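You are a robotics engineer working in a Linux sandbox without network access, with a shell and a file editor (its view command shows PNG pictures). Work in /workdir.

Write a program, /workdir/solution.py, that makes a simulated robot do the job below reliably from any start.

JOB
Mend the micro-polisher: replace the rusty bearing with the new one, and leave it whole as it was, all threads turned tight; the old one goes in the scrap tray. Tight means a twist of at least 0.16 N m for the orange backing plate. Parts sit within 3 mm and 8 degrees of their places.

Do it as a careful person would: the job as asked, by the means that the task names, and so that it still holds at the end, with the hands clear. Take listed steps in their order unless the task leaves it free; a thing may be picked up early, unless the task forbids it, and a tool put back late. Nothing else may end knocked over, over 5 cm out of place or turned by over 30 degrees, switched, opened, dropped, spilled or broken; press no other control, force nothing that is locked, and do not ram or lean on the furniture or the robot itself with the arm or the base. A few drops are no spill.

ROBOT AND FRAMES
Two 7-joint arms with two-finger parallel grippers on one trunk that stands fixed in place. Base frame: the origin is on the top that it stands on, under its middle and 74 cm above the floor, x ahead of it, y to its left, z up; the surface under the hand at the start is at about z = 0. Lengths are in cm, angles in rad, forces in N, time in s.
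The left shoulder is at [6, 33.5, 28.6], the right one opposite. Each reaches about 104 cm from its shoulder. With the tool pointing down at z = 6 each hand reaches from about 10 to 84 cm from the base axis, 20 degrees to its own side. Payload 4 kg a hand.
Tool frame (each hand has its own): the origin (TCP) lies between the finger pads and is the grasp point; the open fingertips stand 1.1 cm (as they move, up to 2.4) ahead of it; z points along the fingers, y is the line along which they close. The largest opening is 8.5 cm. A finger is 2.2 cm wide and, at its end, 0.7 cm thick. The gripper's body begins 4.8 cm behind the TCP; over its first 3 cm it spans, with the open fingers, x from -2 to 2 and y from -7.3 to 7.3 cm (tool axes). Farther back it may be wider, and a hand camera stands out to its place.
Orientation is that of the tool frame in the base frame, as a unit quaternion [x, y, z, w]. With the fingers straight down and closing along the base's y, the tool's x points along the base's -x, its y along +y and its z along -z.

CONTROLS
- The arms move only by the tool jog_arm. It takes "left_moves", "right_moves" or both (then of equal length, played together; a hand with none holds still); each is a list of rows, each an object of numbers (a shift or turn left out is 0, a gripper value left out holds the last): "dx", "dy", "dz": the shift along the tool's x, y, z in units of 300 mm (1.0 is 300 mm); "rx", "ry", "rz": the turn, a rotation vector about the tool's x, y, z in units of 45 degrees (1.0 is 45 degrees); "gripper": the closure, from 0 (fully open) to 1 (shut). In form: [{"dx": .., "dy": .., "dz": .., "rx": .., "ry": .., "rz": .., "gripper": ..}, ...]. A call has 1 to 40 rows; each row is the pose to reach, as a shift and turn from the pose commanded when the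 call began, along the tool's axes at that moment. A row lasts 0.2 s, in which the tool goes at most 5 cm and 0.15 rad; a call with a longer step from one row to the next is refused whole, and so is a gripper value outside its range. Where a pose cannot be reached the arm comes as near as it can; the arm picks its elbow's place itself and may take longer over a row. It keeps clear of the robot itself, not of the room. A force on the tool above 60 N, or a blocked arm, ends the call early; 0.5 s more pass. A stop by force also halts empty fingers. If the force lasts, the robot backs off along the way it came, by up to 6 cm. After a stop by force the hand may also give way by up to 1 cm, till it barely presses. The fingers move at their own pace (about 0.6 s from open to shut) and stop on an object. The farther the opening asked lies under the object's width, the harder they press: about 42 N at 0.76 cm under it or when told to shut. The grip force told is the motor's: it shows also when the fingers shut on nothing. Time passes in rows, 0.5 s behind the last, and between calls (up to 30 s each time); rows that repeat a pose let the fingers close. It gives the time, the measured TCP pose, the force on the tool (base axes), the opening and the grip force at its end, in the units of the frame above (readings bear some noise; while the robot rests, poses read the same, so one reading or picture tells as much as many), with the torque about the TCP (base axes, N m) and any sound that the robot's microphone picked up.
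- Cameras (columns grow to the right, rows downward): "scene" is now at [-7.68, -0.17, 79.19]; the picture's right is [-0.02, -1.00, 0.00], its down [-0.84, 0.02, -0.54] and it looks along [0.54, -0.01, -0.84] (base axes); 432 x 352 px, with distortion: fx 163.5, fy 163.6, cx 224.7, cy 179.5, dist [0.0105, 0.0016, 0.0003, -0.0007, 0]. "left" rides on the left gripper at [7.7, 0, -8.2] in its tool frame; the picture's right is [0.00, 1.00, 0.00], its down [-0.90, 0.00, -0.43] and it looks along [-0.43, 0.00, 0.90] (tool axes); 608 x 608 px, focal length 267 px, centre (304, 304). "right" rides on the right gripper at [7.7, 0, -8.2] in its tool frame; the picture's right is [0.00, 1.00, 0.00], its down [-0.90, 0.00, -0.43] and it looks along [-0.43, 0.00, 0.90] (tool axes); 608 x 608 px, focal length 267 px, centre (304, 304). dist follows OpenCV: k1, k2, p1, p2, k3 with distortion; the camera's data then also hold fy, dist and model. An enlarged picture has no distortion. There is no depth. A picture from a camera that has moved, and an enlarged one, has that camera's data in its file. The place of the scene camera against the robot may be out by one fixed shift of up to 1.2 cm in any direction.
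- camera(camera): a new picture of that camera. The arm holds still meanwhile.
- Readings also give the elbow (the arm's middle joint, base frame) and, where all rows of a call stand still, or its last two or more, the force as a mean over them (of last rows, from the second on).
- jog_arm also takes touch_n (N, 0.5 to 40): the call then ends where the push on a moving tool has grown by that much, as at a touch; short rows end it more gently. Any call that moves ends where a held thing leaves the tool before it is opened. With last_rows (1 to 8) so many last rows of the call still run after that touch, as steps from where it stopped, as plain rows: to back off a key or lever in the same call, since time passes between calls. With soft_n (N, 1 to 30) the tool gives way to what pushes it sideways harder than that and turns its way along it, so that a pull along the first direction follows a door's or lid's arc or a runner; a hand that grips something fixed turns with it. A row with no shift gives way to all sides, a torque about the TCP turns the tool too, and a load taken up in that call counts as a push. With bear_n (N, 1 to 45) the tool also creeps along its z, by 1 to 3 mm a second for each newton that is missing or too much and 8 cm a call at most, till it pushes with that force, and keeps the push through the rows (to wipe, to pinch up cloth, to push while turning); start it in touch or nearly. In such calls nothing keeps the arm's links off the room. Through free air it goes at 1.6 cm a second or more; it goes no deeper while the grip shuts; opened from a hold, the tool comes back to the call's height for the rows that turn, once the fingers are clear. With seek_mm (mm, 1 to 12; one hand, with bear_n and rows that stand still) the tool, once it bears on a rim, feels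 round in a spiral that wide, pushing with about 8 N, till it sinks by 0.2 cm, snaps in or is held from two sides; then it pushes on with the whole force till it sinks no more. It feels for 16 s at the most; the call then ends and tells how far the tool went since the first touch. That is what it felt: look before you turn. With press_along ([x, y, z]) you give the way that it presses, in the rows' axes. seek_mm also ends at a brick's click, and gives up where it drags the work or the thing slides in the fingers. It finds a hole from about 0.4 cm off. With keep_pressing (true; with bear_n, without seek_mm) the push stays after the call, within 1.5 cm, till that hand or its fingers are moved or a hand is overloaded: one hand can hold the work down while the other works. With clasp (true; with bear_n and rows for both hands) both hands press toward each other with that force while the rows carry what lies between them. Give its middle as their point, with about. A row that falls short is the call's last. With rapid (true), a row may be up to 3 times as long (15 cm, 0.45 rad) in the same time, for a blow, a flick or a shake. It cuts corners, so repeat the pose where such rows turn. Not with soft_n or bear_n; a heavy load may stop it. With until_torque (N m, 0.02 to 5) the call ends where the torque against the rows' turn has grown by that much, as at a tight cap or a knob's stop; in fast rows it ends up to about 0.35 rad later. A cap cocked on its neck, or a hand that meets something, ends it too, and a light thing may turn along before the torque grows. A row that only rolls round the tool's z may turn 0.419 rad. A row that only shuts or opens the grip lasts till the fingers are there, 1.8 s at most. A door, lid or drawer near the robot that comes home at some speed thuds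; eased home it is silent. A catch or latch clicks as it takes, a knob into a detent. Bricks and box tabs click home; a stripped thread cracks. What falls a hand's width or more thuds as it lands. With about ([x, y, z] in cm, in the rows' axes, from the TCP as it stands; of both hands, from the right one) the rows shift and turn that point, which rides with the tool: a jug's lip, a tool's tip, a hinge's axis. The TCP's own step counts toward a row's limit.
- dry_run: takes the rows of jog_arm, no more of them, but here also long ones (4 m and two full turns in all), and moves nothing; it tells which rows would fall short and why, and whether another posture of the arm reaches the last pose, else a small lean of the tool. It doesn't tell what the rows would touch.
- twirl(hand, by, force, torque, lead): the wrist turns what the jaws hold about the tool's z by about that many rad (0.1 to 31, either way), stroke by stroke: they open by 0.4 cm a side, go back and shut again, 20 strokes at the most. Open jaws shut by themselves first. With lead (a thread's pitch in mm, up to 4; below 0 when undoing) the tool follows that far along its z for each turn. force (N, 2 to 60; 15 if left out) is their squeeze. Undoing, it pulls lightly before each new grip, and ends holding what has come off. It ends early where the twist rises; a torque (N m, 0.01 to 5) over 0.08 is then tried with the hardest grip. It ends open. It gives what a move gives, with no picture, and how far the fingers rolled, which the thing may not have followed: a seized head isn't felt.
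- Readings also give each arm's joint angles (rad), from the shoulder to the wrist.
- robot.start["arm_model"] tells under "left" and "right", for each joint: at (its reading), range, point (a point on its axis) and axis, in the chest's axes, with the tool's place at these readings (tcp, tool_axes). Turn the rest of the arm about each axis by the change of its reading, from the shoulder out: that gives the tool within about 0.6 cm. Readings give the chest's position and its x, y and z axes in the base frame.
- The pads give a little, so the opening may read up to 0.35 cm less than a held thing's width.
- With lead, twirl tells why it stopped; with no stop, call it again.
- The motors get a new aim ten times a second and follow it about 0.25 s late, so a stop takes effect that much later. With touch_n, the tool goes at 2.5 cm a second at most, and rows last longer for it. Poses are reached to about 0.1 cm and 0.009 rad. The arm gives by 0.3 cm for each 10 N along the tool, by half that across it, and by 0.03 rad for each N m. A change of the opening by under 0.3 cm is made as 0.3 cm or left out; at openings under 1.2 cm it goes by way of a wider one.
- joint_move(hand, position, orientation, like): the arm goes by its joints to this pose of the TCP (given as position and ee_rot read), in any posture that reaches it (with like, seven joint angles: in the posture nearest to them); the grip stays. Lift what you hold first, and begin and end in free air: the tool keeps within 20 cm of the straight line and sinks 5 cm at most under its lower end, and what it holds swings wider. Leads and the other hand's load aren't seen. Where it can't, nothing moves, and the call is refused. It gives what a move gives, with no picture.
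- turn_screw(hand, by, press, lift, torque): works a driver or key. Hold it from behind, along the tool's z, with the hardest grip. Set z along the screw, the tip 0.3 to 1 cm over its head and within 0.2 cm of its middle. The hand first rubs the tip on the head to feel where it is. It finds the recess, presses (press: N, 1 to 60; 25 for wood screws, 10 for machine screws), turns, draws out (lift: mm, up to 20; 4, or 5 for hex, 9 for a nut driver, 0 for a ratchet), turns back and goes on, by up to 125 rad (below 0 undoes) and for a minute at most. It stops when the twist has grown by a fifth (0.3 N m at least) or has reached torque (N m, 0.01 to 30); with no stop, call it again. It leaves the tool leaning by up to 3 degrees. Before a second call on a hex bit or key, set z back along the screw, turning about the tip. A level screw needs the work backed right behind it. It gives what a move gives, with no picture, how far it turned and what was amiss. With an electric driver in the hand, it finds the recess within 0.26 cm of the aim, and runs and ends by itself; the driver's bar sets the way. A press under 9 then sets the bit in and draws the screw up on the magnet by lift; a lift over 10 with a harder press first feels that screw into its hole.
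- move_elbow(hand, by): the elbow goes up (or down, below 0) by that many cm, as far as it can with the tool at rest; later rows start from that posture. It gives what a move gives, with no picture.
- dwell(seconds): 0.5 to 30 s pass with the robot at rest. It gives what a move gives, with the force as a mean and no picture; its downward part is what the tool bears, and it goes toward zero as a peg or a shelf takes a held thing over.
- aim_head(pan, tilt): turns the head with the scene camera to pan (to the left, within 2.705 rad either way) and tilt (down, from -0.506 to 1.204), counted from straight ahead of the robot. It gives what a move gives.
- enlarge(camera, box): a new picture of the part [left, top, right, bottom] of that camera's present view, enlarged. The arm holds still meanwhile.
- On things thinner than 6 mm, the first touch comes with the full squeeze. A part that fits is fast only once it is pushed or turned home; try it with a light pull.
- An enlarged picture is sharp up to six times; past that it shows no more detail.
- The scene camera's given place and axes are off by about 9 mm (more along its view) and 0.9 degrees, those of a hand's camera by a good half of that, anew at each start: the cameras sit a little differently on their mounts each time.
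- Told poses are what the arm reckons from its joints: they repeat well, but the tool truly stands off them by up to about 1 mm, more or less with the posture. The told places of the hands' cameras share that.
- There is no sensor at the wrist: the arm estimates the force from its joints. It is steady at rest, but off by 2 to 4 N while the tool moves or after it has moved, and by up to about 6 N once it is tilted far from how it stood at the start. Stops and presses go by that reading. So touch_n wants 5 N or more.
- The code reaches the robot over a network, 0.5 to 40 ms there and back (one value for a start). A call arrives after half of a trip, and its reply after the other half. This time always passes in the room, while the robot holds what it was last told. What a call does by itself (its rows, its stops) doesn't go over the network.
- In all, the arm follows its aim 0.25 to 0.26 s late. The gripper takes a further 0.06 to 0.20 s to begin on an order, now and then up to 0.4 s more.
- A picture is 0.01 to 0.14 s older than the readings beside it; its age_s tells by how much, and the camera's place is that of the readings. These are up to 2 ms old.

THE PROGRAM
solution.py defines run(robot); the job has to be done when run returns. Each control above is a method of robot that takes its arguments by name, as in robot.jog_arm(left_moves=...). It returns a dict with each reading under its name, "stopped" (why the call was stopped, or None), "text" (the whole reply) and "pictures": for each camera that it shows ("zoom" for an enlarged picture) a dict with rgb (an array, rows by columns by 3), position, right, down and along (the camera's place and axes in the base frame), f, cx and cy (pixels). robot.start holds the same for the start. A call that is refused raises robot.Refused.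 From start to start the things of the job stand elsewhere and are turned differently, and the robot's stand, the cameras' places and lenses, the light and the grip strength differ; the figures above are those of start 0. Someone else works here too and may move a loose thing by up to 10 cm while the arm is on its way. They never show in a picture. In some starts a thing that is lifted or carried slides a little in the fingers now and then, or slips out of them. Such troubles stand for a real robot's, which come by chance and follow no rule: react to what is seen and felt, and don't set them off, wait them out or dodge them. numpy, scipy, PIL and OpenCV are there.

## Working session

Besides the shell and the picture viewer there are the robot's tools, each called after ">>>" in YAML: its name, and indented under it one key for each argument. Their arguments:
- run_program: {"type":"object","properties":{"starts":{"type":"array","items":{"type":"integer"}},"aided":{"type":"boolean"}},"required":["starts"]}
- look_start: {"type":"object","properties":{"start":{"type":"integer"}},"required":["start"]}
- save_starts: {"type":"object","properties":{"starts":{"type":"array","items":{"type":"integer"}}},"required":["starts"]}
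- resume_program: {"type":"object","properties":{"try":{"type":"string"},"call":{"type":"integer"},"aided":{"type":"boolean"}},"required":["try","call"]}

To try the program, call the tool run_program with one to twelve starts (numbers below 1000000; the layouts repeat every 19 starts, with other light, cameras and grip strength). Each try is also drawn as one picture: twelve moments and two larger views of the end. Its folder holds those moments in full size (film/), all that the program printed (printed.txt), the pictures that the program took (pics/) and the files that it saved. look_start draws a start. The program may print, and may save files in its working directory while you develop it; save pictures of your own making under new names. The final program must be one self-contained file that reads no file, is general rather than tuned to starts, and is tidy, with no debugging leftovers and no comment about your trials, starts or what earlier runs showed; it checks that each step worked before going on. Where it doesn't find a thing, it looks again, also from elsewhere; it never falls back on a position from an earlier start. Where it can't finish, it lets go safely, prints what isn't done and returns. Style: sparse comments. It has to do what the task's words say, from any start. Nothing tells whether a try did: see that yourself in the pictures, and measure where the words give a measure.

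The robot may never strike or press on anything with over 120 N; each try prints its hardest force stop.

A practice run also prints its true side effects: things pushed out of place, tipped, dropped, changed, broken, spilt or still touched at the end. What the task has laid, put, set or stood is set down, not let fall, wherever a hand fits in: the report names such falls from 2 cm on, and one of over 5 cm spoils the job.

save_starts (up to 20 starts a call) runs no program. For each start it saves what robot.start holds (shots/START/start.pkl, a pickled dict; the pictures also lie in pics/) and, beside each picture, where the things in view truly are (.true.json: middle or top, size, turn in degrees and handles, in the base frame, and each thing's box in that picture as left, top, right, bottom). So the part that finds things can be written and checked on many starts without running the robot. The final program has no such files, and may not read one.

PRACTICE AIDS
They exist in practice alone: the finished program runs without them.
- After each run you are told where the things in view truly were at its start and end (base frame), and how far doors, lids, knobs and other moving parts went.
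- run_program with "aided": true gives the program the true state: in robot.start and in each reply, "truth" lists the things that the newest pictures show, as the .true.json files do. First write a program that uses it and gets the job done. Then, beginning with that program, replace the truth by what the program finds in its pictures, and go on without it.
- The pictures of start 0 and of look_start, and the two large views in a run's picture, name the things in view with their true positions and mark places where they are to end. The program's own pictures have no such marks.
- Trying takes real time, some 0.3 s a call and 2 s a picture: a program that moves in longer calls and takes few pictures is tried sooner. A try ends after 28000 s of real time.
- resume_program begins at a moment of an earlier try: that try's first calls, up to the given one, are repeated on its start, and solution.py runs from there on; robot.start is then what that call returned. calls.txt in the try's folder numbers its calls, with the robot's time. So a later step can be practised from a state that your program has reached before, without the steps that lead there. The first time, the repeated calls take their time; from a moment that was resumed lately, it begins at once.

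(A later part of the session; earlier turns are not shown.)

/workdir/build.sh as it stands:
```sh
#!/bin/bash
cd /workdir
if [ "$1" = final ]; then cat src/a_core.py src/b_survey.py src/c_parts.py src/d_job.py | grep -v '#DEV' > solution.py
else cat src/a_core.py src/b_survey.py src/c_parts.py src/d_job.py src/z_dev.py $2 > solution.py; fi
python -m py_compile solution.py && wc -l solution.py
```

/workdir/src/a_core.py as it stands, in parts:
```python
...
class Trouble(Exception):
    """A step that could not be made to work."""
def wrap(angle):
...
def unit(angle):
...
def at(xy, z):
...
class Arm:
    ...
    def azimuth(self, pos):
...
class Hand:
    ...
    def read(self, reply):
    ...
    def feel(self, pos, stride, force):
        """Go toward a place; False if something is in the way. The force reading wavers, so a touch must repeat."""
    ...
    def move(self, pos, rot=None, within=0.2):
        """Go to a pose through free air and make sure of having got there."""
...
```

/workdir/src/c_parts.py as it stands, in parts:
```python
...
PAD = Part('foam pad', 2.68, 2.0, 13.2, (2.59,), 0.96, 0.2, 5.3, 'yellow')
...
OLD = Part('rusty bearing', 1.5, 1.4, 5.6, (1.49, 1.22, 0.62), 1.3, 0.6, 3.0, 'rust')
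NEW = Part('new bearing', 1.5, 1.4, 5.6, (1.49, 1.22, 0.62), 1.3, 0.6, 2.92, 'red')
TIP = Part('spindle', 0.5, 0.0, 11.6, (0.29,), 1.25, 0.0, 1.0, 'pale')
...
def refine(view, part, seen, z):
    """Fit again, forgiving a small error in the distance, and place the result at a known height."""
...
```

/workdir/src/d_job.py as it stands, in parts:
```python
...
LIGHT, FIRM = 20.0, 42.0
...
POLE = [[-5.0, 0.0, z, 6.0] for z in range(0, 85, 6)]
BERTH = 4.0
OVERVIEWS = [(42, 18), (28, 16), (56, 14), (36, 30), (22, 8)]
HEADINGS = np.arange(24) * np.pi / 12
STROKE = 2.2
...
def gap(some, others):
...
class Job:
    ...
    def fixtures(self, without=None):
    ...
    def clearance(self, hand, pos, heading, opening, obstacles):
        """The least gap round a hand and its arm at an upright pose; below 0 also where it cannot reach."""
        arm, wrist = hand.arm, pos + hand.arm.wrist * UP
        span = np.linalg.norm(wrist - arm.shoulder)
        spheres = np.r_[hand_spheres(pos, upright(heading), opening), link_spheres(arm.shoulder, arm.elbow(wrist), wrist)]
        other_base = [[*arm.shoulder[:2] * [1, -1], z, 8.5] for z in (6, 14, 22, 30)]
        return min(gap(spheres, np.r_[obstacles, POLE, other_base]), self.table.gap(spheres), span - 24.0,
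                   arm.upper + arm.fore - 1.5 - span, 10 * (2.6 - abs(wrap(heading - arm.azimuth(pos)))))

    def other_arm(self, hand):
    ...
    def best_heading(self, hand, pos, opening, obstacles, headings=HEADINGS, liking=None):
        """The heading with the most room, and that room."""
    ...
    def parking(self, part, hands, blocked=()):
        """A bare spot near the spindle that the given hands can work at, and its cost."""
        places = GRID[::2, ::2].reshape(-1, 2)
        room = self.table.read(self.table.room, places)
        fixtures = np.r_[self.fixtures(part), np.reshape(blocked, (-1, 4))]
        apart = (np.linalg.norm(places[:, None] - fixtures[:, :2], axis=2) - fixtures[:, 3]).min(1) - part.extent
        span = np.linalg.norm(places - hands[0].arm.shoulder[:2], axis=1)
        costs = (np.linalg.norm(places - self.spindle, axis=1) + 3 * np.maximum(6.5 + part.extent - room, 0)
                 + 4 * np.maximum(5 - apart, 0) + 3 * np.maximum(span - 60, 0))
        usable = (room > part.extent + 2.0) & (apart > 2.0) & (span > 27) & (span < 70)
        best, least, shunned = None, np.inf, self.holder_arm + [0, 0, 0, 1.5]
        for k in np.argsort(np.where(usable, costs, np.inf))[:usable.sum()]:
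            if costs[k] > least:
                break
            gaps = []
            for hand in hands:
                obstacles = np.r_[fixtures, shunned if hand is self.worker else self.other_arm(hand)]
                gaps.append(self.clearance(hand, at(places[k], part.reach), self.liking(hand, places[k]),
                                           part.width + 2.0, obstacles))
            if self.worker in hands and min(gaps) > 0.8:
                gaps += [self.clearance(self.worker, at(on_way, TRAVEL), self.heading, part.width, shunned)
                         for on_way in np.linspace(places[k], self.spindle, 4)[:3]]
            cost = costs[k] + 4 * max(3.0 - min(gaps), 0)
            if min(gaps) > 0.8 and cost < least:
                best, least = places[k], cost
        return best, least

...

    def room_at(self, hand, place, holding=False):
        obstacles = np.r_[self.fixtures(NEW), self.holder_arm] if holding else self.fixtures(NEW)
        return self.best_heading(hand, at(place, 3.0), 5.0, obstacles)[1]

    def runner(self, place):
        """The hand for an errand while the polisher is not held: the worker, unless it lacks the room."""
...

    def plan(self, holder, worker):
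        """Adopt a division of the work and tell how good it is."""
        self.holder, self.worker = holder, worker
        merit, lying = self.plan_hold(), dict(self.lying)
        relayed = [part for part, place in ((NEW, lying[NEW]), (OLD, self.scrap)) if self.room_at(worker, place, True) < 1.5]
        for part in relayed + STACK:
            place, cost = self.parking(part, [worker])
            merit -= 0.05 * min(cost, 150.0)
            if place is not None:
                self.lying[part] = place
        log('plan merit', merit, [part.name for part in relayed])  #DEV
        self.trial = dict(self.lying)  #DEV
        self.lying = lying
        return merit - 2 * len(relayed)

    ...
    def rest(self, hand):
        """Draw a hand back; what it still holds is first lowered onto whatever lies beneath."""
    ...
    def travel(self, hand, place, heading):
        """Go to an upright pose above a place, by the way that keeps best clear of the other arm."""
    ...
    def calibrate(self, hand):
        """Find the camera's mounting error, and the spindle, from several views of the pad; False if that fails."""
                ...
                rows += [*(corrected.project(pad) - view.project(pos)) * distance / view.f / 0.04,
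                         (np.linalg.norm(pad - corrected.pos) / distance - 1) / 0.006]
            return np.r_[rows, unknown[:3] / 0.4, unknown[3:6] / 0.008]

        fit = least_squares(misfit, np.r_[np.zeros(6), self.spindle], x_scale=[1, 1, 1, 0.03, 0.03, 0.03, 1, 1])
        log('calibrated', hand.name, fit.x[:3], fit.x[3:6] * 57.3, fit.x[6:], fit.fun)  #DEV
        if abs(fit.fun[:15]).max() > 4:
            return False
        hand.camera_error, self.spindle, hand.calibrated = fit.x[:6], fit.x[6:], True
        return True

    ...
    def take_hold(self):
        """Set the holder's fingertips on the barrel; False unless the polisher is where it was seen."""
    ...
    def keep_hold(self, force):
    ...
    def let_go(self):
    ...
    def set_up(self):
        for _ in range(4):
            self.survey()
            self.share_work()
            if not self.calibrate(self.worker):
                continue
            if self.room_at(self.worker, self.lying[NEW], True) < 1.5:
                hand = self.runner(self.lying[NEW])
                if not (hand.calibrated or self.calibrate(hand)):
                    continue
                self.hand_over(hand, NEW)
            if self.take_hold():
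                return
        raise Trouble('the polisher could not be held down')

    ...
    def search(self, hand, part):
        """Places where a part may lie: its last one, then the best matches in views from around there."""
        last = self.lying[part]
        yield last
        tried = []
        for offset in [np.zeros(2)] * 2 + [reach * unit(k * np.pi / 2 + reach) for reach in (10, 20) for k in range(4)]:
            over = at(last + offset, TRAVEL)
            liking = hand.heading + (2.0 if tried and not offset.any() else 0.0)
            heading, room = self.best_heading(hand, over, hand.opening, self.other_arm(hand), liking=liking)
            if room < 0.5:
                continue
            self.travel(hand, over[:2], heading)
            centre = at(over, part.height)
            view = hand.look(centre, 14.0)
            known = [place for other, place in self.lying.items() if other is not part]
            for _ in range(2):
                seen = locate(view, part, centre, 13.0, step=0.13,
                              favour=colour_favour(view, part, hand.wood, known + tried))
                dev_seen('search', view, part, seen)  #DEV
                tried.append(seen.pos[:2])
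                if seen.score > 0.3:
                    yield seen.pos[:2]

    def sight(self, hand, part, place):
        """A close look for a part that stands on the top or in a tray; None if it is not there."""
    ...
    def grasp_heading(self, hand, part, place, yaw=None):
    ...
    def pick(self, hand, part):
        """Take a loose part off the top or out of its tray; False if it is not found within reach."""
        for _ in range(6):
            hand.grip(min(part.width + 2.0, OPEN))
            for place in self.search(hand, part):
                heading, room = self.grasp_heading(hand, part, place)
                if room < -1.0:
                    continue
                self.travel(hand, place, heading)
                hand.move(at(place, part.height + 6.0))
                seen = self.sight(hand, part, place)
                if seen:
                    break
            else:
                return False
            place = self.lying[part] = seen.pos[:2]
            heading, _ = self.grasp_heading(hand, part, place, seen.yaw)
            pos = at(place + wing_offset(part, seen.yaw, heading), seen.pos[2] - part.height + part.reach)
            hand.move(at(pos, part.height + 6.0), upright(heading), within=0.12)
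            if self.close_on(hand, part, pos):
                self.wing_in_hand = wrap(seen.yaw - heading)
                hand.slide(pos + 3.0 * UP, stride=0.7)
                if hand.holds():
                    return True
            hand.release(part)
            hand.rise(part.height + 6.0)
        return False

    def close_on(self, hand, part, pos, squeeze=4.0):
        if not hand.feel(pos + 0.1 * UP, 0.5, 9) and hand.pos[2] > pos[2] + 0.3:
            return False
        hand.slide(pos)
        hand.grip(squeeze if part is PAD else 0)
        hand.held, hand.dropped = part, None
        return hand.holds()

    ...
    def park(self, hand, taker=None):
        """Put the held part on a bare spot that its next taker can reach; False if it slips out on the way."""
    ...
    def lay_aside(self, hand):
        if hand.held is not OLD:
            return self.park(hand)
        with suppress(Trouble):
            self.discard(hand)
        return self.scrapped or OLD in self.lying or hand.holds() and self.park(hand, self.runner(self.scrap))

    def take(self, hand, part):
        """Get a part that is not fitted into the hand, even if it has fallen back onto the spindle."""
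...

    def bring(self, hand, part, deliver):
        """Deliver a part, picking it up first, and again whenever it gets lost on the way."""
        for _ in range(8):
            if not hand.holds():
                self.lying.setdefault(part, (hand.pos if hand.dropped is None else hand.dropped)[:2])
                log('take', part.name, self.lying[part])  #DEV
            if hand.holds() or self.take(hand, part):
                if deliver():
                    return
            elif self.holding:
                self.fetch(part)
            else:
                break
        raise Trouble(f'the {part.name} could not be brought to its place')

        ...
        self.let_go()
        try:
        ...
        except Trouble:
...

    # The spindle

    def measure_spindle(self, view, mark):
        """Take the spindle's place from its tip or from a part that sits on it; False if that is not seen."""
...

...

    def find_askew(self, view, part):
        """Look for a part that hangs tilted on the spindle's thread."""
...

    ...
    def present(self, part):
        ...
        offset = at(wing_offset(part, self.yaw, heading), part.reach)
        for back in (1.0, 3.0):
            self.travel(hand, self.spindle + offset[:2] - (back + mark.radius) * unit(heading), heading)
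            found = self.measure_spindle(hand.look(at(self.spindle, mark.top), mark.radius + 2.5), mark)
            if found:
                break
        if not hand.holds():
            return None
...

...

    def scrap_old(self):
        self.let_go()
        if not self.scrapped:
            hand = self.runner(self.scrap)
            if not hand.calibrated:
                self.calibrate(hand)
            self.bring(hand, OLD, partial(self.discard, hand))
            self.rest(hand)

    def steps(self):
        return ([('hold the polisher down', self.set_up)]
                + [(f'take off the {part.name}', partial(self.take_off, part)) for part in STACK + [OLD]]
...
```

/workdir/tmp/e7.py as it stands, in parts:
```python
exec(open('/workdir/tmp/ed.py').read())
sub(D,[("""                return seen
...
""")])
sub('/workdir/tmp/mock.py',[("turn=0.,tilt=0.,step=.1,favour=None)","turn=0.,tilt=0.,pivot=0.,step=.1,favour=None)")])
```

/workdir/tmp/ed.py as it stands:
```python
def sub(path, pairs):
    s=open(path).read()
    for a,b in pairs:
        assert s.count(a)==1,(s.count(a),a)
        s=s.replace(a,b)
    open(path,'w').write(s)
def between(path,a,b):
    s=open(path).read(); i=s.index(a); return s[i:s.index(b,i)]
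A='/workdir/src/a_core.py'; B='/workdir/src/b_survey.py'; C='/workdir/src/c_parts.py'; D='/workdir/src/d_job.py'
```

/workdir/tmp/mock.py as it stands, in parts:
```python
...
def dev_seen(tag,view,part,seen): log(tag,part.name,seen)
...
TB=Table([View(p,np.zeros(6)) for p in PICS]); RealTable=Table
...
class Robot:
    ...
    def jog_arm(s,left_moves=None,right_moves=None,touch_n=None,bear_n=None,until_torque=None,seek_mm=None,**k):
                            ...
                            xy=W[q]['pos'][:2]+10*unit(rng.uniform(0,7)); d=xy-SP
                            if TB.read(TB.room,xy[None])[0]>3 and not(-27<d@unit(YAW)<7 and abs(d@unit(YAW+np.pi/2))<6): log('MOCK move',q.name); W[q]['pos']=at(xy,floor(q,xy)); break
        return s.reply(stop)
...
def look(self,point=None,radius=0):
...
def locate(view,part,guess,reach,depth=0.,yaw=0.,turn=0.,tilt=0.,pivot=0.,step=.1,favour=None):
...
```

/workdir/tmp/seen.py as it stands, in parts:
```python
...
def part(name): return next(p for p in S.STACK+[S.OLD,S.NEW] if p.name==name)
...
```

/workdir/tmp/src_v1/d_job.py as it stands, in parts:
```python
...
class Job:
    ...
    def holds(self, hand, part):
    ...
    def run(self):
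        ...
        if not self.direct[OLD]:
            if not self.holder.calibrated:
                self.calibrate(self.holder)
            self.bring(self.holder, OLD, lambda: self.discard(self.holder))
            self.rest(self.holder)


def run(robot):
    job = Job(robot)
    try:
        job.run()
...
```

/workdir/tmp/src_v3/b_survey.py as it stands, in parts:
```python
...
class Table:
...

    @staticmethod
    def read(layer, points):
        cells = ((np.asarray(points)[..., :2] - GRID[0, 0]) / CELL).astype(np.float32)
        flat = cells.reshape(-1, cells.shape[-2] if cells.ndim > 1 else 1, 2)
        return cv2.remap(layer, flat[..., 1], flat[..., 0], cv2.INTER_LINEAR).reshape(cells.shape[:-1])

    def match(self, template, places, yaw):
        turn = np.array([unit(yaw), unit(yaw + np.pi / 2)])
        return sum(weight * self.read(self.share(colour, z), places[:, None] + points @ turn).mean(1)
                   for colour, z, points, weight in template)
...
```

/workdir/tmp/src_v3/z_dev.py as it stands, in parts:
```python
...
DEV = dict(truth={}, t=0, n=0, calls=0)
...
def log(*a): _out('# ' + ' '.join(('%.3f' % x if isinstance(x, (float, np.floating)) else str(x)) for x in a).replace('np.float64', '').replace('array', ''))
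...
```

View /workdir/tmp/a.png

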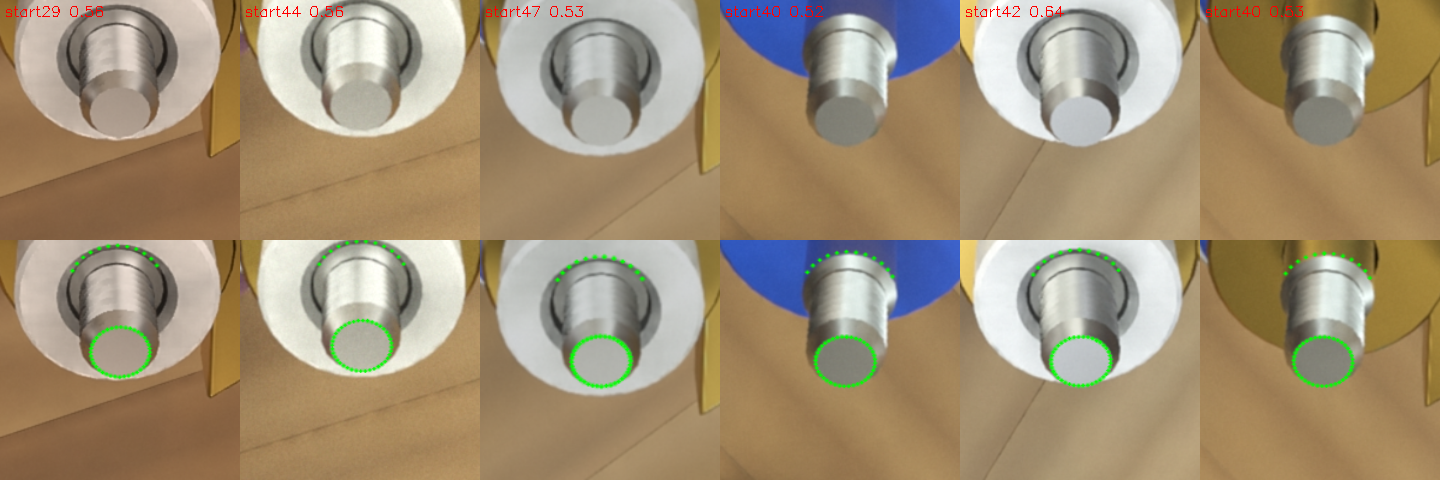

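```bash
cd /workdir && cp -r src tmp/src_v6 && cat > tmp/e8.py <<'EOF'
exec(open('/workdir/tmp/ed.py').read())
sub(D,[
(between(D,"    def measure_spindle(","    def find_askew("),'''    def measure_spindle(self, views, mark):
        """Take the spindle's place from its tip or from a part that sits on it; False if that is not seen.

        A large shift is believed only if two views agree on it.
        """
        def fit(view, reach):
            return refine(view, mark, locate(view, mark, at(self.spindle, mark.top), reach, step=0.05), mark.top)

        fits = [fit(views[-1], 0.5)]
        if fits[0].score < 0.4 and len(views) > 1:
            fits = [fit(view, 3.0) for view in views]
        log('mark', mark.name, *fits)  #DEV
        found = min(seen.score for seen in fits) >= 0.4 and np.linalg.norm(fits[0].pos - fits[-1].pos) < 0.25
        if found:
            self.spindle = fits[-1].pos[:2]
        return found

    def inspect(self, part, settled=False):
        """Measure the spindle afresh and find where on it the uppermost part sits; None if it is not there."""
        hand, views = self.worker, []
        mark = TIP if part.top <= TIP.top else part if settled else None
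        for lift in (3.5, 6.0):
            hand.move(at(self.spindle, max(part.top, TIP.top) + lift))
            view = hand.look(at(self.spindle, max(part.top, 9.5)), 3.5)
            views.append(view)
            measured = mark and self.measure_spindle(views, mark)
            if mark and not measured and len(views) == 1:
                continue
            tops = np.arange(part.top, max(part.seat, TIP.top) + part.height + 0.4, 0.8)
            seen = max((locate(view, part, at(self.spindle, top), 0.6, yaw=self.yaw, turn=0.3) for top in tops),
                       key=lambda sighting: sighting.score)
            if part is PAD:
                seen = refine(view, PAD, seen, PAD.top)
            else:
                ray = seen.pos - view.pos
                seen.pos = view.pos + ray * ((self.spindle - view.pos[:2]) @ ray[:2]) / (ray[:2] @ ray[:2])
            dev_seen('inspect', view, part, seen)  #DEV
            if seen.score > (0.28 if settled and measured else 0.33) and seen.pos[2] > part.top - 0.5:
                return seen
            if part is not PAD and (seen := self.find_askew(view, part)):
                return seen
        return None

'''),
("""        for back in (1.0, 3.0):
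            self.travel(hand, self.spindle + offset[:2] - (back + mark.radius) * unit(heading), heading)
            found = self.measure_spindle(hand.look(at(self.spindle, mark.top), mark.radius + 2.5), mark)
            if found:
                break
""","""        views = []
        for back in (1.0, 3.0):
            self.travel(hand, self.spindle + offset[:2] - (back + mark.radius) * unit(heading), heading)
            views.append(hand.look(at(self.spindle, mark.top), mark.radius + 2.5))
            if found := self.measure_spindle(views, mark):
                break
"""),
("""        return min(gap(spheres, np.r_[obstacles, POLE, other_base]), self.table.gap(spheres), span - 24.0,
                   arm.upper + arm.fore - 1.5 - span, 10 * (2.6 - abs(wrap(heading - arm.azimuth(pos)))))
""","""        reach = np.linalg.norm(pos[:2] - arm.shoulder[:2]) - NEAREST, arm.upper + arm.fore - 1.5 - span
        return min(gap(spheres, np.r_[obstacles, POLE, other_base]), self.table.gap(spheres), *reach,
                   10 * (2.6 - abs(wrap(heading - arm.azimuth(pos)))))
"""),
("BERTH = 4.0\n","BERTH = 4.0\nNEAREST = 23.5\n"),
("""                 + 4 * np.maximum(5 - apart, 0) + 3 * np.maximum(span - 60, 0))""",
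 """                 + 4 * np.maximum(5 - apart, 0) + 3 * np.maximum(span - 60, 0) + 1.5 * np.maximum(34 - span, 0))"""),
(between(D,"    def room_at(","    def plan(self"),'''    def room_at(self, hand, part, place, holding=False):
        obstacles = np.r_[self.fixtures(part), self.holder_arm] if holding else self.fixtures(part)
        return self.best_heading(hand, at(place, 3.0), part.width + 2.0, obstacles)[1]

    def runners(self, part, place):
        """The hands for an errand while the polisher is not held: first the worker, unless it lacks the room."""
        return sorted((self.worker, self.holder), key=lambda hand: -min(self.room_at(hand, part, place), 1.0))

'''),
("""        relayed = [part for part, place in ((NEW, lying[NEW]), (OLD, self.scrap)) if self.room_at(worker, place, True) < 1.5]
""","""        relayed = [part for part, place in ((NEW, lying[NEW]), (OLD, self.scrap))
                   if self.room_at(worker, part, place, holding=True) < 1.5]
"""),
("""        hand.camera_error, self.spindle, hand.calibrated = fit.x[:6], fit.x[6:], True
""","""        hand.camera_error, self.spindle, hand.calibrated = fit.x[:6], fit.x[6:], True
"""),
(between(D,"            if not self.calibrate(self.worker):","            if self.take_hold():"),'''            if not self.holder.calibrated:
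                with suppress(Trouble):
                    self.calibrate(self.holder)
                self.rest(self.holder)
            if not self.calibrate(self.worker):
                continue
            if self.room_at(self.worker, NEW, self.lying[NEW], holding=True) < 1.5:
                self.fetch(NEW, self.worker)
'''),
("""        \"\"\"Places where a part may lie: its last one, then the best matches in views from around there.\"\"\"
        last = self.lying[part]
        yield last
""","""        \"\"\"Places where a part may lie, with their scores: its last one, then the best matches in views from around.\"\"\"
        last = self.lying[part]
        yield last, 0.0
"""),
("                    yield seen.pos[:2]\n","                    yield seen.pos[:2], seen.score\n"),
("""            for place in self.search(hand, part):
                heading, room = self.grasp_heading(hand, part, place)
                if room < -1.0:
                    continue
                self.travel(hand, place, heading)
                hand.move(at(place, part.height + 6.0))
                seen = self.sight(hand, part, place)
                if seen:
                    break
""","""            for place, score in self.search(hand, part):
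                heading, room = self.grasp_heading(hand, part, place)
                if room > -1.0:
                    self.travel(hand, place, heading)
                    if self.sink(hand, at(place, part.height + 6.0), room) and (seen := self.sight(hand, part, place)):
                        break
                elif score > 0.5 and max(self.room_at(other, part, place) for other in self.hands) > 0:
                    self.lying[part] = place
                    return False
"""),
("    def close_on(","""    @staticmethod
    def sink(hand, pos, room):
        \"\"\"Go down to a place, feeling the way where room is short; False if something is there.\"\"\"
        if room < 1.5:
            return hand.feel(pos, 0.5, 9)
        hand.move(pos)
        return True

    def close_on("""),
("hand.holds() and self.park(hand, self.runner(self.scrap))","hand.holds() and self.park(hand, self.runners(OLD, self.scrap)[0])"),
(between(D,"    def bring(","    # The spindle"),'''    def bring(self, hand, part, deliver, helped=True):
        """Deliver a part, picking it up first, and again whenever it gets lost on the way."""
        for _ in range(8):
            if not hand.holds():
                self.lying.setdefault(part, (hand.pos if hand.dropped is None else hand.dropped)[:2])
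                log('take', part.name, self.lying[part])  #DEV
            if hand.holds() or self.take(hand, part):
                if deliver():
                    return
            elif helped:
                self.fetch(part, hand)
            else:
                break
        raise Trouble(f'the {part.name} could not be brought to its place')

    def fetch(self, part, taker):
        """Leave the polisher, and with either hand put a part where its taker can get at it."""
        holding = self.holding
        self.let_go()
        for hand in self.runners(part, self.lying[part]):
            try:
                self.bring(hand, part, partial(self.park, hand, taker), helped=False)
                break
            except Trouble as trouble:
                log('fetch failed', trouble)  #DEV
                failure = trouble
            finally:
                self.rest(hand)
        else:
            raise failure
        if holding:
            self.keep_hold(LIGHT)

'''),
("""            hand = self.runner(self.scrap)
            if not hand.calibrated:
                self.calibrate(hand)
""","""            hand = self.runners(OLD, self.scrap)[0]
"""),
])
EOF
python tmp/e8.py && ./build.sh dev && python --version && sed -n '/def rest/,/def room_along/p' src/d_job.py
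```

```text
1453 solution.py
Python 3.13.15
    def rest(self, hand):
        """Draw a hand back; what it still holds is first lowered onto whatever lies beneath."""
        if hand.holds():
            hand.feel(at(hand.pos, hand.held.reach - 0.3), 0.5, 7)
            self.lying[hand.held] = hand.pos[:2]
            hand.release(hand.held)
        hand.rise(SWING)
        hand.grip(OPEN)
        hand.swing(np.array([48.0, hand.arm.side * 35.0, 58.0]), upright(0.0, 0.9))

    def room_along(self, hand, stops):
```

```bash
cd /workdir && cat > tmp/e9.py <<'EOF'
exec(open('/workdir/tmp/ed.py').read())
sub(D,[(between(D,"    def scrap_old(","    def steps("),'''    def scrap_old(self):
        self.let_go()
        for _ in range(3):
            if not self.scrapped:
                hand = self.runners(OLD, self.scrap)[0]
                self.bring(hand, OLD, partial(self.lay_aside, hand))
                self.rest(hand)
        if not self.scrapped:
            raise Trouble('the rusty bearing was not seen in the scrap tray')

''')])
sub('/workdir/tmp/mock.py',[("if TB.read(TB.room,xy[None])[0]>3 and","if TB.read(TB.room,xy[None])[0]>3 and min(np.linalg.norm(xy-[6,33.5]),np.linalg.norm(xy-[6,-33.5]))<70 and")])
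EOF
python tmp/e9.py && ./build.sh dev && cat > tmp/many.sh <<'EOF'
#!/bin/bash
# many.sh SEED PM PS layouts...
s=$1; pm=$2; ps=$3; shift 3
printf '%s\n' "$@" | xargs -P2 -I{} sh -c "python tmp/mock.py {} $s $pm $ps 2>&1 | tail -3 | cut -c1-230"
EOF
chmod +x tmp/many.sh; time tmp/many.sh 11 0.6 0.05 0 1 2 3 4 5 6 7 8 9 10 11 12 13 14 15 16 17 18
```

```text
1456 solution.py
1 11 OK t 964 calls 659 moves 8 slips 0 []
0 11 OK t 938 calls 645 moves 9 slips 0 [('reach', 'left', array([ 8. ,  9.8, 10.1]), np.float64(0.6)), ('reach', 'left', array([8. , 9.8, 8.6]), np.float64(1.1)), ('reach', 'left', array([8. , 9.8, 3.4]), np.float64(2.3)), ('reac
Stopped: the new bearing could not be brought to its place. Not done: fit the new bearing; fit the bearing cover; fit the dust seal; fit the counterweight; fit the spacer; fit the backing plate; fit the foam pad; leave the rusty b
2 11 FAIL t 570 calls 397 moves 5 slips 0 []
3 11 OK t 938 calls 630 moves 7 slips 0 []
    PICS,_=pickle.load(open(glob.glob(f'runs/01[56]_start{LAY}/survey.pkl')[0],'rb'))
                            ~~~~~~~~~~~~~~~~~~~~~~~~~~~~~~~~~~~~~~~~~~~~~~~^^^
IndexError: list index out of range
    PICS,_=pickle.load(open(glob.glob(f'runs/01[56]_start{LAY}/survey.pkl')[0],'rb'))
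                            ~~~~~~~~~~~~~~~~~~~~~~~~~~~~~~~~~~~~~~~~~~~~~~~^^^
IndexError: list index out of range
4 11 OK t 882 calls 606 moves 7 slips 0 [('reach', 'right', array([ 29., -22.,   4.]), np.float64(0.7)), ('reach', 'right', array([ 29. , -22. ,   2.5]), np.float64(0.9)), ('reach', 'right', array([ 29. , -22. ,   2.5]), np.float6
7 11 OK t 936 calls 643 moves 7 slips 0 [('reach', 'right', array([ 29., -22.,   4.]), np.float64(0.7)), ('reach', 'right', array([ 29. , -22. ,   2.5]), np.float64(0.9)), ('reach', 'right', array([ 29. , -22. ,   2.5]), np.float6
    PICS,_=pickle.load(open(glob.glob(f'runs/01[56]_start{LAY}/survey.pkl')[0],'rb'))
                            ~~~~~~~~~~~~~~~~~~~~~~~~~~~~~~~~~~~~~~~~~~~~~~~^^^
IndexError: list index out of range
8 11 OK t 976 calls 674 moves 7 slips 0 []
10 11 OK t 1032 calls 707 moves 9 slips 0 [('fall', 'backing plate')]
11 11 OK t 973 calls 681 moves 10 slips 0 [('reach', 'left', array([30.9, 31. ,  2.3]), np.float64(1.3)), ('reach', 'left', array([30.9, 31. ,  2.2]), np.float64(1.3)), ('reach', 'left', array([30.9, 31. ,  2.2]), np.float64(1.3))
12 11 OK t 894 calls 611 moves 7 slips 0 []
13 11 OK t 795 calls 530 moves 3 slips 0 [('reach', 'left', array([29.9, 35.1,  7.4]), np.float64(1.0)), ('reach', 'left', array([29.9, 35.1,  2.6]), np.float64(1.9)), ('reach', 'left', array([29.9, 35.1,  2.5]), np.float64(1.9)),
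14 11 OK t 1053 calls 759 moves 13 slips 0 [('reach', 'right', array([ 24.8, -19.7,  10.1]), np.float64(0.8)), ('reach', 'right', array([ 24.8, -19.7,   7.1]), np.float64(1.7)), ('reach', 'right', array([ 25.2, -20. ,   7.1]), np.
15 11 OK t 883 calls 617 moves 8 slips 0 []
Still running in the background as job /tmp/bash_jobs.1000/3a33356e4659 (pid 8907).
```

```bash
cd /workdir && grep -n "^#" tmp/mock_2_11.log | awk '/fit the new/,/TROUBLE/' | grep -v "route\|sc 0.[12]" | cut -c1-120 | head -40; grep -n "MOCK move" tmp/mock_2_11.log; echo; grep -n "^#" tmp/mock_10_11.log | grep -B3 -A12 "take off the backing\|fit the backing" | grep -v route | cut -c1-120 | head -70; grep -n "^#" tmp/mock_7_11.log | head -40 | cut -c1-120
```

```text
296:# === fit the new bearing
297:# take new bearing [18.35  6.5 ]
304:# sight new bearing [18.35  6.46  1.8 ] yaw 0.0 tilt 0.0 sc 0.60
305:# MOCK move new bearing
317:# search new bearing [8.97 9.89 1.4 ] yaw 0.0 tilt 0.0 sc 0.60
321:# sight new bearing [8.96 9.91 1.4 ] yaw 0.0 tilt 0.0 sc 0.60
322:# MOCK move new bearing
334:# search new bearing [ 7.43 19.81  1.4 ] yaw 0.0 tilt 0.0 sc 0.60
339:# sight new bearing [ 7.55 19.77  1.4 ] yaw 0.0 tilt 0.0 sc 0.60
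341:# MOCK move new bearing
354:# search new bearing [17.24 21.71  1.4 ] yaw 0.0 tilt 0.0 sc 0.60
358:# sight new bearing [17.24 21.7   1.4 ] yaw 0.0 tilt 0.0 sc 0.60
359:# MOCK move new bearing
374:# search new bearing [ 9.88 14.97  1.4 ] yaw 0.0 tilt 0.0 sc 0.60
377:# sight new bearing [ 9.89 14.98  1.4 ] yaw 0.0 tilt 0.0 sc 0.60
378:# MOCK move new bearing
390:# search new bearing [11.64 24.79  1.4 ] yaw 0.0 tilt 0.0 sc 0.60
391:# search new bearing [11.58 24.84  1.4 ] yaw 0.0 tilt 0.0 sc 0.60
393:# search new bearing [11.68 24.81  1.4 ] yaw 0.0 tilt 0.0 sc 0.60
394:# search new bearing [11.69 24.82  1.4 ] yaw 0.0 tilt 0.0 sc 0.60
399:# search new bearing [23.41 -3.23  1.4 ] yaw 0.0 tilt 0.0 sc 0.31
416:# take new bearing [ 9.89 14.98]
423:# search new bearing [11.64 24.79  1.4 ] yaw 0.0 tilt 0.0 sc 0.60
424:# search new bearing [11.71 24.81  1.4 ] yaw 0.0 tilt 0.0 sc 0.60
426:# search new bearing [11.69 24.82  1.4 ] yaw 0.0 tilt 0.0 sc 0.60
427:# search new bearing [11.64 24.79  1.4 ] yaw 0.0 tilt 0.0 sc 0.60
432:# search new bearing [11.71 24.74  1.4 ] yaw 0.0 tilt 0.0 sc 0.60
433:# search new bearing [11.67 24.8   1.4 ] yaw 0.0 tilt 0.0 sc 0.60
437:# fetch failed the new bearing could not be brought to its place
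441:# take new bearing [ 9.89 14.98]
453:# fetch failed the new bearing could not be brought to its place
457:# TROUBLE Traceback (most recent call last):
305:# MOCK move new bearing
322:# MOCK move new bearing
341:# MOCK move new bearing
359:# MOCK move new bearing
378:# MOCK move new bearing

95:# mark foam pad [25.78  8.43 15.2 ] yaw 0.0 tilt 0.0 sc 0.60
96:# inspect foam pad [25.79  8.47 15.2 ] yaw -112.0 tilt 0.0 sc 0.60
112:# === take off the backing plate
120:# mark backing plate [25.72  8.51 13.2 ] yaw 0.0 tilt 0.0 sc 0.60
121:# inspect backing plate [25.72  8.5  13.1 ] yaw -112.0 tilt 0.0 sc 0.60
182:# === take off the spacer
189:# mark spindle [25.79  8.47 11.6 ] yaw 0.0 tilt 0.0 sc 0.60
190:# inspect spacer [25.77  8.42 10.5 ] yaw -112.0 tilt 0.0 sc 0.60
206:# === take off the counterweight
213:# mark spindle [25.8  8.5 11.6] yaw 0.0 tilt 0.0 sc 0.60
--
665:# pressed to 9.500
668:# mark spindle [25.71  8.56 11.6 ] yaw 0.0 tilt 0.0 sc 0.60
669:# inspect spacer [25.67  8.47 10.38] yaw -112.0 tilt 0.0 sc 0.60
670:# === fit the backing plate
671:# take backing plate [21. -3.]
677:# sight backing plate [21.04 -3.04  2.6 ] yaw 0.0 tilt 0.0 sc 0.60
679:# MOCK move backing plate
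689:# sight backing plate [19.29 -2.3   2.6 ] yaw 0.0 tilt 0.0 sc 0.12
691:# search backing plate [30.62 -0.02  2.6 ] yaw 0.0 tilt 0.0 sc 0.60
695:# sight backing plate [30.51 -0.03  2.6 ] yaw 0.0 tilt 0.0 sc 0.60
696:# MOCK move backing plate
706:# sight backing plate [31.59 -0.4   2.6 ] yaw 0.0 tilt 0.0 sc 0.12
708:# search backing plate [37.77 -6.96  2.6 ] yaw 0.0 tilt 0.0 sc 0.60
1:# === hold the polisher down
8:# survey (([ 36.79, -11.08]), (-0.5981853071795875), np.float32(0.79662025)) (([65. ,  6.6]), 0.0, np.float32(0.915449
13:# plan left holds (0.45, 0.0) flaw 0.01 room 12.7 heading 0.702
14:# plan merit 11.974 ['rusty bearing']
15:# plan right holds (0.45, 0.0) flaw 0.00 room 4.1 heading -1.648
16:# plan merit 6.127 []
17:# plan left holds (0.45, 0.0) flaw 0.01 room 12.7 heading 0.702
18:# plan merit 11.974 ['rusty bearing']
22:# cal [ 36.83 -10.82  15.2 ] yaw 0.0 tilt 0.0 sc 0.60 None
24:# cal [ 36.79 -10.82  15.2 ] yaw 0.0 tilt 0.0 sc 0.60 None
26:# cal [ 36.82 -10.81  15.2 ] yaw 0.0 tilt 0.0 sc 0.60 None
28:# cal [ 36.82 -10.86  15.2 ] yaw 0.0 tilt 0.0 sc 0.60 None
30:# cal [ 36.85 -10.81  15.2 ] yaw 0.0 tilt 0.0 sc 0.60 None
34:# calibrated left [-0.04 -0.01 -0.  ] [ 0.01 -0.09 -0.01] [ 36.83 -10.82] [ 0.04  0.11  0.02 -0.5   0.49  0.16  0.21 
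40:# cal [ 36.82 -10.81  15.2 ] yaw 0.0 tilt 0.0 sc 0.60 None
42:# cal [ 36.79 -10.79  15.2 ] yaw 0.0 tilt 0.0 sc 0.60 None
44:# cal [ 36.82 -10.81  15.2 ] yaw 0.0 tilt 0.0 sc 0.60 None
46:# cal [ 36.79 -10.79  15.2 ] yaw 0.0 tilt 0.0 sc 0.60 None
48:# cal [ 36.77 -10.85  15.2 ] yaw 0.0 tilt 0.0 sc 0.60 None
52:# calibrated right [ 0.   -0.03  0.01] [ 0.1   0.07 -0.05] [ 36.79 -10.8 ] [ 0.    0.02 -0.03  0.51 -0.07 -0.08 -0.38
64:# mark foam pad [ 36.74 -10.83  15.2 ] yaw 0.0 tilt 0.0 sc 0.60
65:# inspect foam pad [ 36.75 -10.81  15.2 ] yaw -34.3 tilt 0.0 sc 0.60
66:# === take off the foam pad
71:# mark foam pad [ 36.78 -10.8   15.2 ] yaw 0.0 tilt 0.0 sc 0.60
72:# inspect foam pad [ 36.81 -10.78  15.2 ] yaw -34.3 tilt 0.0 sc 0.60
81:# route 4.000 [4.  3.7 3.4 3.1]
88:# === take off the backing plate
93:# route 4.000 [4.  3.7 3.4 3.1]
96:# mark backing plate [ 36.84 -10.78  13.2 ] yaw 0.0 tilt 0.0 sc 0.60
97:# inspect backing plate [ 36.84 -10.78  13.24] yaw -34.3 tilt 0.0 sc 0.60
151:# route 4.000 [4.  3.7 3.4 3.1]
158:# === take off the spacer
162:# route 4.000 [4.  3.7 3.4 3.1]
165:# mark spindle [ 36.78 -10.8   11.6 ] yaw 0.0 tilt 0.0 sc 0.60
166:# inspect spacer [ 36.79 -10.82  10.49] yaw -34.3 tilt 0.0 sc 0.60
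175:# route 4.000 [4.  3.7 3.4 3.1]
182:# === take off the counterweight
186:# route 4.000 [4.  3.7 3.4 3.1]
189:# mark spindle [ 36.77 -10.82  11.6 ] yaw 0.0 tilt 0.0 sc 0.60
190:# inspect counterweight [ 36.77 -10.82   9.46] yaw -34.3 tilt 0.0 sc 0.60
```

```bash
cd /workdir && sleep 45; cat /tmp/bash_jobs.1000/3a33356e4659/stdout | tail -4 | cut -c1-200; sed -n '700,790p' tmp/mock_10_11.log | sed 's/el \[[^]]*\] //' | cut -c1-125
```

```text
14 11 OK t 1053 calls 759 moves 13 slips 0 [('reach', 'right', array([ 24.8, -19.7,  10.1]), np.float64(0.8)), ('reach', 'right', array([ 24.8, -19.7,   7.1]), np.float64(1.7)), ('reach', 'right', arr
15 11 OK t 883 calls 617 moves 8 slips 0 []
16 11 OK t 944 calls 644 moves 8 slips 0 []
17 11 OK t 993 calls 695 moves 8 slips 0 []
 596 r 848 n3 -> [30.51 -0.03  3.28] h-0.52 j7 -1.42 F[0. 0. 0.] T0.00 op 0.00/0  | z7.57 F0
 597 r 849 grip 6.7 -> [30.51 -0.03  3.28] h-0.52 j7 -1.42 F[0. 0. 0.] T0.00 op 6.70/0  | z7.57 F0
 598 r 850 n2 -> [30.51 -0.03  8.6 ] h-0.52 j7 -1.43 F[0. 0. 0.] T0.00 op 6.70/0  | z7.57 F0
 599 r 850 grip 7.1 -> [30.51 -0.03  8.6 ] h-0.52 j7 -1.43 F[0. 0. 0.] T0.00 op 7.10/0  | z7.57 F0
 600 r 852 n3 -> [30.51 -0.03 20.  ] h-0.52 j7 -1.44 F[0. 0. 0.] T0.00 op 7.10/0  | z7.57 F0
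 601 r 853 n3 -> [30.51 -0.03  8.6 ] h-0.52 j7 -1.43 F[0. 0. 0.] T0.00 op 7.10/0  | z7.57 F0
# sight backing plate [31.59 -0.4   2.6 ] yaw 0.0 tilt 0.0 sc 0.12
 603 r 854 n3 -> [30.51 -0.03 20.  ] h-0.52 j7 -1.44 F[0. 0. 0.] T0.00 op 7.10/0  | z7.57 F0
# search backing plate [37.77 -6.96  2.6 ] yaw 0.0 tilt 0.0 sc 0.60
# route 4.000 [4.   3.57 3.4  3.1 ]
 605 r 855 n3 -> [37.77 -6.96 20.  ] h-0.79 j7 -1.46 F[0. 0. 0.] T0.00 op 7.10/0  | z7.57 F0
 606 r 859 n20 touch=9 -> [37.77 -6.96 10.09] h-0.79 j7 -1.45 F[0. 0. 0.] T0.00 op 7.10/0  | z7.57 F0
 607 r 860 n3 touch=9 -> [37.77 -6.96  8.6 ] h-0.79 j7 -1.45 F[0. 0. 0.] T0.00 op 7.10/0  | z7.57 F0
# sight backing plate [37.78 -6.91  2.6 ] yaw 0.0 tilt 0.0 sc 0.60
 609 r 863 n11 touch=9 -> [37.78 -6.91  3.38] h-0.79 j7 -1.44 F[0. 0. 0.] T0.00 op 7.10/0  | z7.57 F0
 610 r 864 n1 -> [37.78 -6.91  3.28] h-0.79 j7 -1.44 F[0. 0. 0.] T0.00 op 7.10/0  | z7.57 F0
 611 r 865 grip 0.0 -> [37.78 -6.91  3.28] h-0.79 j7 -1.44 F[0. 0. 0.] T0.00 op 5.10/30  | z7.57 F0
 612 r 866 n5 -> [37.78 -6.91  6.28] h-0.79 j7 -1.45 F[0. 0. 0.] T0.00 op 5.10/30  | z7.57 F0
 613 r 868 n4 -> [37.78 -6.91 20.  ] h-0.79 j7 -1.46 F[0. 0. 0.] T0.00 op 5.10/30  | z7.57 F0
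# route 4.000 [2.98 3.7  3.4  3.1 ]
 614 r 869 n5 -> [25.71  8.56 20.  ] h-0.38 j7 -1.50 F[0. 0. 0.] T0.00 op 5.10/30  | z7.57 F0
 615 r 872 n13 -> [25.36  7.1  20.  ] h1.34 j7 0.23 F[0. 0. 0.] T0.00 op 5.10/30  | z7.57 F0
# mark spindle [25.79  8.49 11.6 ] yaw 0.0 tilt 0.0 sc 0.60
# held backing plate [25.43  7.12 19.32] yaw -112.0 tilt 0.0 sc 0.60
# offset [-0.08 -0.03 -0.  ] true None
 618 r 873 n2 -> [25.72  8.46 16.08] h1.34 j7 0.23 F[0. 0. 0.] T0.00 op 5.10/30  | z7.57 F0
 619 r 876 n13 touch=5 -> [25.72  8.46 14.35] h1.34 j7 0.23 F[0. 0. 0.] T0.00 op 5.10/30 TOUCH | z7.57 F0
# rests at 11.070
 620 l 877 n3 -> [28.84 16.09  7.57] h1.19 j7 0.50 F[0. 0. 0.] T0.00 op 2.40/0 
 621 l 878 n5 -> [28.84 16.09  7.57] h1.19 j7 0.50 F[ 0.  0. 26.] T0.00 op 2.40/0 
 622 l 880 n5 -> [28.84 16.09  7.57] h1.19 j7 0.50 F[ 0.   0.  39.7] T0.00 op 2.40/0 
 623 r 883 n15 until=0.45 bear_=6 -> [25.72  8.46 14.31] h-0.86 j7 -1.97 F[0. 0. 0.] T0.00 op 5.10/30  | z7.57 F40
 624 r 884 grip 6.4 -> [25.72  8.46 14.31] h-0.86 j7 -1.97 F[0. 0. 0.] T0.00 op 6.40/0  | z7.57 F40
 625 r 888 n16 -> [25.79  8.49 14.13] h1.34 j7 0.21 F[0. 0. 0.] T0.00 op 6.40/0  | z7.57 F40
 626 r 889 grip 0.0 -> [25.79  8.49 14.13] h1.34 j7 0.21 F[0. 0. 0.] T0.00 op 5.10/30  | z7.57 F40
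 627 r 892 n15 until=0.45 bear_=6 -> [25.79  8.49 14.09] h-0.86 j7 -1.97 F[0. 0. 0.] T0.00 op 5.10/30  | z7.57 F40
 628 r 893 grip 6.4 -> [25.79  8.49 14.09] h-0.86 j7 -1.97 F[0. 0. 0.] T0.00 op 6.40/0  | z7.57 F40
 629 r 897 n16 -> [25.79  8.49 14.14] h1.34 j7 0.21 F[0. 0. 0.] T0.00 op 6.40/0  | z7.57 F40
 630 r 898 grip 0.0 -> [25.79  8.49 14.14] h1.34 j7 0.21 F[0. 0. 0.] T0.00 op 5.10/30  | z7.57 F40
 631 r 901 n15 until=0.45 bear_=6 -> [25.79  8.49 14.09] h-0.86 j7 -1.97 F[0. 0. 0.] T0.00 op 5.10/30  | z7.57 F40
 632 r 902 grip 6.4 -> [25.79  8.49 14.09] h-0.86 j7 -1.97 F[0. 0. 0.] T0.00 op 6.40/0  | z7.57 F40
 633 r 906 n16 -> [25.79  8.49 14.14] h1.34 j7 0.21 F[0. 0. 0.] T0.00 op 6.40/0  | z7.57 F40
 634 r 907 grip 0.0 -> [25.79  8.49 14.14] h1.34 j7 0.21 F[0. 0. 0.] T0.00 op 5.10/30  | z7.57 F40
 635 r 910 n15 until=0.45 -> [25.79  8.49 14.09] h-0.86 j7 -1.97 F[0.  0.  0.1] T0.00 op 5.10/30  | z7.57 F40
 636 r 911 grip 6.4 -> [25.79  8.49 14.09] h-0.86 j7 -1.97 F[0. 0. 0.] T0.00 op 6.40/0  | z7.57 F40
 637 r 915 n16 -> [25.79  8.49 14.13] h1.34 j7 0.21 F[0. 0. 0.] T0.00 op 6.40/0  | z7.57 F40
 638 r 916 grip 0.0 -> [25.79  8.49 14.13] h1.34 j7 0.21 F[0. 0. 0.] T0.00 op 5.10/30  | z7.57 F40
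 639 r 919 n15 until=0.45 -> [25.79  8.49 14.09] h-0.86 j7 -1.97 F[0.  0.  0.1] T0.00 op 5.10/30  | z7.57 F40
 640 r 920 grip 6.4 -> [25.79  8.49 14.09] h-0.86 j7 -1.97 F[0. 0. 0.] T0.00 op 6.40/0  | z7.57 F40
 641 r 924 n16 -> [25.79  8.49 14.13] h1.34 j7 0.21 F[0. 0. 0.] T0.00 op 6.40/0  | z7.57 F40
 642 r 925 grip 0.0 -> [25.79  8.49 14.13] h1.34 j7 0.21 F[0. 0. 0.] T0.00 op 5.10/30  | z7.57 F40
 643 r 928 n15 until=0.45 -> [25.79  8.49 14.09] h-0.86 j7 -1.97 F[0.  0.  0.1] T0.00 op 5.10/30  | z7.57 F40
 644 r 929 grip 6.4 -> [25.79  8.49 14.09] h-0.86 j7 -1.97 F[0. 0. 0.] T0.00 op 6.40/0  | z7.57 F40
 645 r 933 n16 -> [25.79  8.49 14.13] h1.34 j7 0.21 F[0. 0. 0.] T0.00 op 6.40/0  | z7.57 F40
 646 r 934 grip 0.0 -> [25.79  8.49 14.13] h1.34 j7 0.21 F[0. 0. 0.] T0.00 op 5.10/30  | z7.57 F40
 647 r 937 n15 until=0.45 -> [25.79  8.49 14.09] h-0.86 j7 -1.97 F[0.  0.  0.1] T0.00 op 5.10/30  | z7.57 F40
 648 r 938 grip 6.4 -> [25.79  8.49 14.09] h-0.86 j7 -1.97 F[0. 0. 0.] T0.00 op 6.40/0  | z7.57 F40
 649 r 942 n16 -> [25.79  8.49 14.13] h1.34 j7 0.21 F[0. 0. 0.] T0.00 op 6.40/0  | z7.57 F40
 650 r 943 grip 0.0 -> [25.79  8.49 14.13] h1.34 j7 0.21 F[0. 0. 0.] T0.00 op 5.10/30  | z7.57 F40
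 651 r 946 n15 until=0.45 -> [25.79  8.49 14.09] h-0.86 j7 -1.97 F[0.  0.  0.1] T0.00 op 5.10/30  | z7.57 F40
 652 r 947 grip 6.4 -> [25.79  8.49 14.09] h-0.86 j7 -1.97 F[0. 0. 0.] T0.00 op 6.40/0  | z7.57 F40
 653 r 951 n16 -> [25.79  8.49 14.13] h1.34 j7 0.21 F[0. 0. 0.] T0.00 op 6.40/0  | z7.57 F40
 654 r 952 grip 0.0 -> [25.79  8.49 14.13] h1.34 j7 0.21 F[0. 0. 0.] T0.00 op 5.10/30  | z7.57 F40
 655 r 955 n15 until=0.45 -> [25.79  8.49 14.09] h-0.86 j7 -1.97 F[0.  0.  0.1] T0.00 op 5.10/30  | z7.57 F40
 656 r 956 grip 6.4 -> [25.79  8.49 14.09] h-0.86 j7 -1.97 F[0. 0. 0.] T0.00 op 6.40/0  | z7.57 F40
 657 r 960 n16 -> [25.79  8.49 14.13] h1.34 j7 0.21 F[0. 0. 0.] T0.00 op 6.40/0  | z7.57 F40
 658 r 961 grip 0.0 -> [25.79  8.49 14.13] h1.34 j7 0.21 F[0. 0. 0.] T0.00 op 5.10/30  | z7.57 F40
 659 r 966 n22 until=0.45 -> [25.79  8.49 14.09] h-0.86 j7 -1.97 F[0.  0.  0.1] T0.00 op 5.10/30  | z7.57 F40
 660 r 966 grip 6.4 -> [25.79  8.49 14.09] h-0.86 j7 -1.97 F[0. 0. 0.] T0.00 op 6.40/0  | z7.57 F40
 661 r 970 n16 -> [25.79  8.49 14.13] h1.34 j7 0.21 F[0. 0. 0.] T0.00 op 6.40/0  | z7.57 F40
 662 r 971 grip 0.0 -> [25.79  8.49 14.13] h1.34 j7 0.21 F[0. 0. 0.] T0.00 op 5.10/30  | z7.57 F40
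 663 r 976 n22 until=0.45 -> [25.79  8.49 14.09] h-0.86 j7 -1.97 F[0.  0.  0.1] T0.00 op 5.10/30  | z7.57 F40
 664 r 977 grip 6.4 -> [25.79  8.49 14.09] h-0.86 j7 -1.97 F[0. 0. 0.] T0.00 op 6.40/0  | z7.57 F40
 665 r 981 n16 -> [25.79  8.49 14.13] h1.34 j7 0.21 F[0. 0. 0.] T0.00 op 6.40/0  | z7.57 F40
 666 r 981 grip 0.0 -> [25.79  8.49 14.13] h1.34 j7 0.21 F[0. 0. 0.] T0.00 op 5.10/30  | z7.57 F40
 667 r 984 n22 until=0.45 -> [25.79  8.49 14.12] h0.44 j7 -0.67 F[0. 0. 0.] T0.00 op 5.10/30 torque | z7.57 F40
 668 l 985 n3 -> [28.84 16.09  7.57] h1.19 j7 0.50 F[ 0.   0.  39.7] T0.00 op 2.40/0 
 669 r 986 n1 -> [25.79  8.49 14.12] h0.42 j7 -0.69 F[0.  0.  0.1] T0.40 op 5.10/30  | z7.57 F40
 670 r 986 n1 -> [25.79  8.49 14.12] h0.40 j7 -0.74 F[0.  0.  0.1] T0.80 op 5.10/30  | z7.57 F40
 671 r 987 grip 6.7 -> [25.79  8.49 14.11] h0.40 j7 -0.74 F[0. 0. 0.] T0.00 op 6.70/0  | z7.57 F40
 672 r 988 n1 -> [25.79  8.49 16.7 ] h0.40 j7 -0.71 F[0. 0. 0.] T0.00 op 6.70/0  | z7.57 F40
# mark backing plate [25.7   8.47 13.2 ] yaw 0.0 tilt 0.0 sc 0.60
# inspect backing plate [25.69  8.49 13.1 ] yaw -112.0 tilt 0.0 sc 0.60
# === fit the foam pad
# take foam pad [11. 15.]
 674 r 989 grip 7.3 -> [25.79  8.49 16.7 ] h0.40 j7 -0.71 F[0. 0. 0.] T0.00 op 7.30/0  | z7.57 F40
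 675 r 989 n1 -> [25.79  8.49 20.  ] h0.40 j7 -0.71 F[0. 0. 0.] T0.00 op 7.30/0  | z7.57 F40
# route 3.922 [3.92 3.55 3.32 1.92]
 676 r 991 n5 -> [11. 15. 20.] h-0.00 j7 -1.45 F[0. 0. 0.] T0.00 op 7.30/0  | z7.57 F40
 677 r 992 n3 -> [11. 15.  8.] h-0.00 j7 -1.44 F[0. 0. 0.] T0.00 op 7.30/0  | z7.57 F40
# sight foam pad [10.99 15.13  2.  ] yaw 0.0 tilt 0.0 sc 0.60
```

```bash
cd /workdir; cat /tmp/bash_jobs.1000/3a33356e4659/stdout | tail -2 | cut -c1-200; ./build.sh dev
```

```text
16 11 OK t 944 calls 644 moves 8 slips 0 []
17 11 OK t 993 calls 695 moves 8 slips 0 []
1456 solution.py
```

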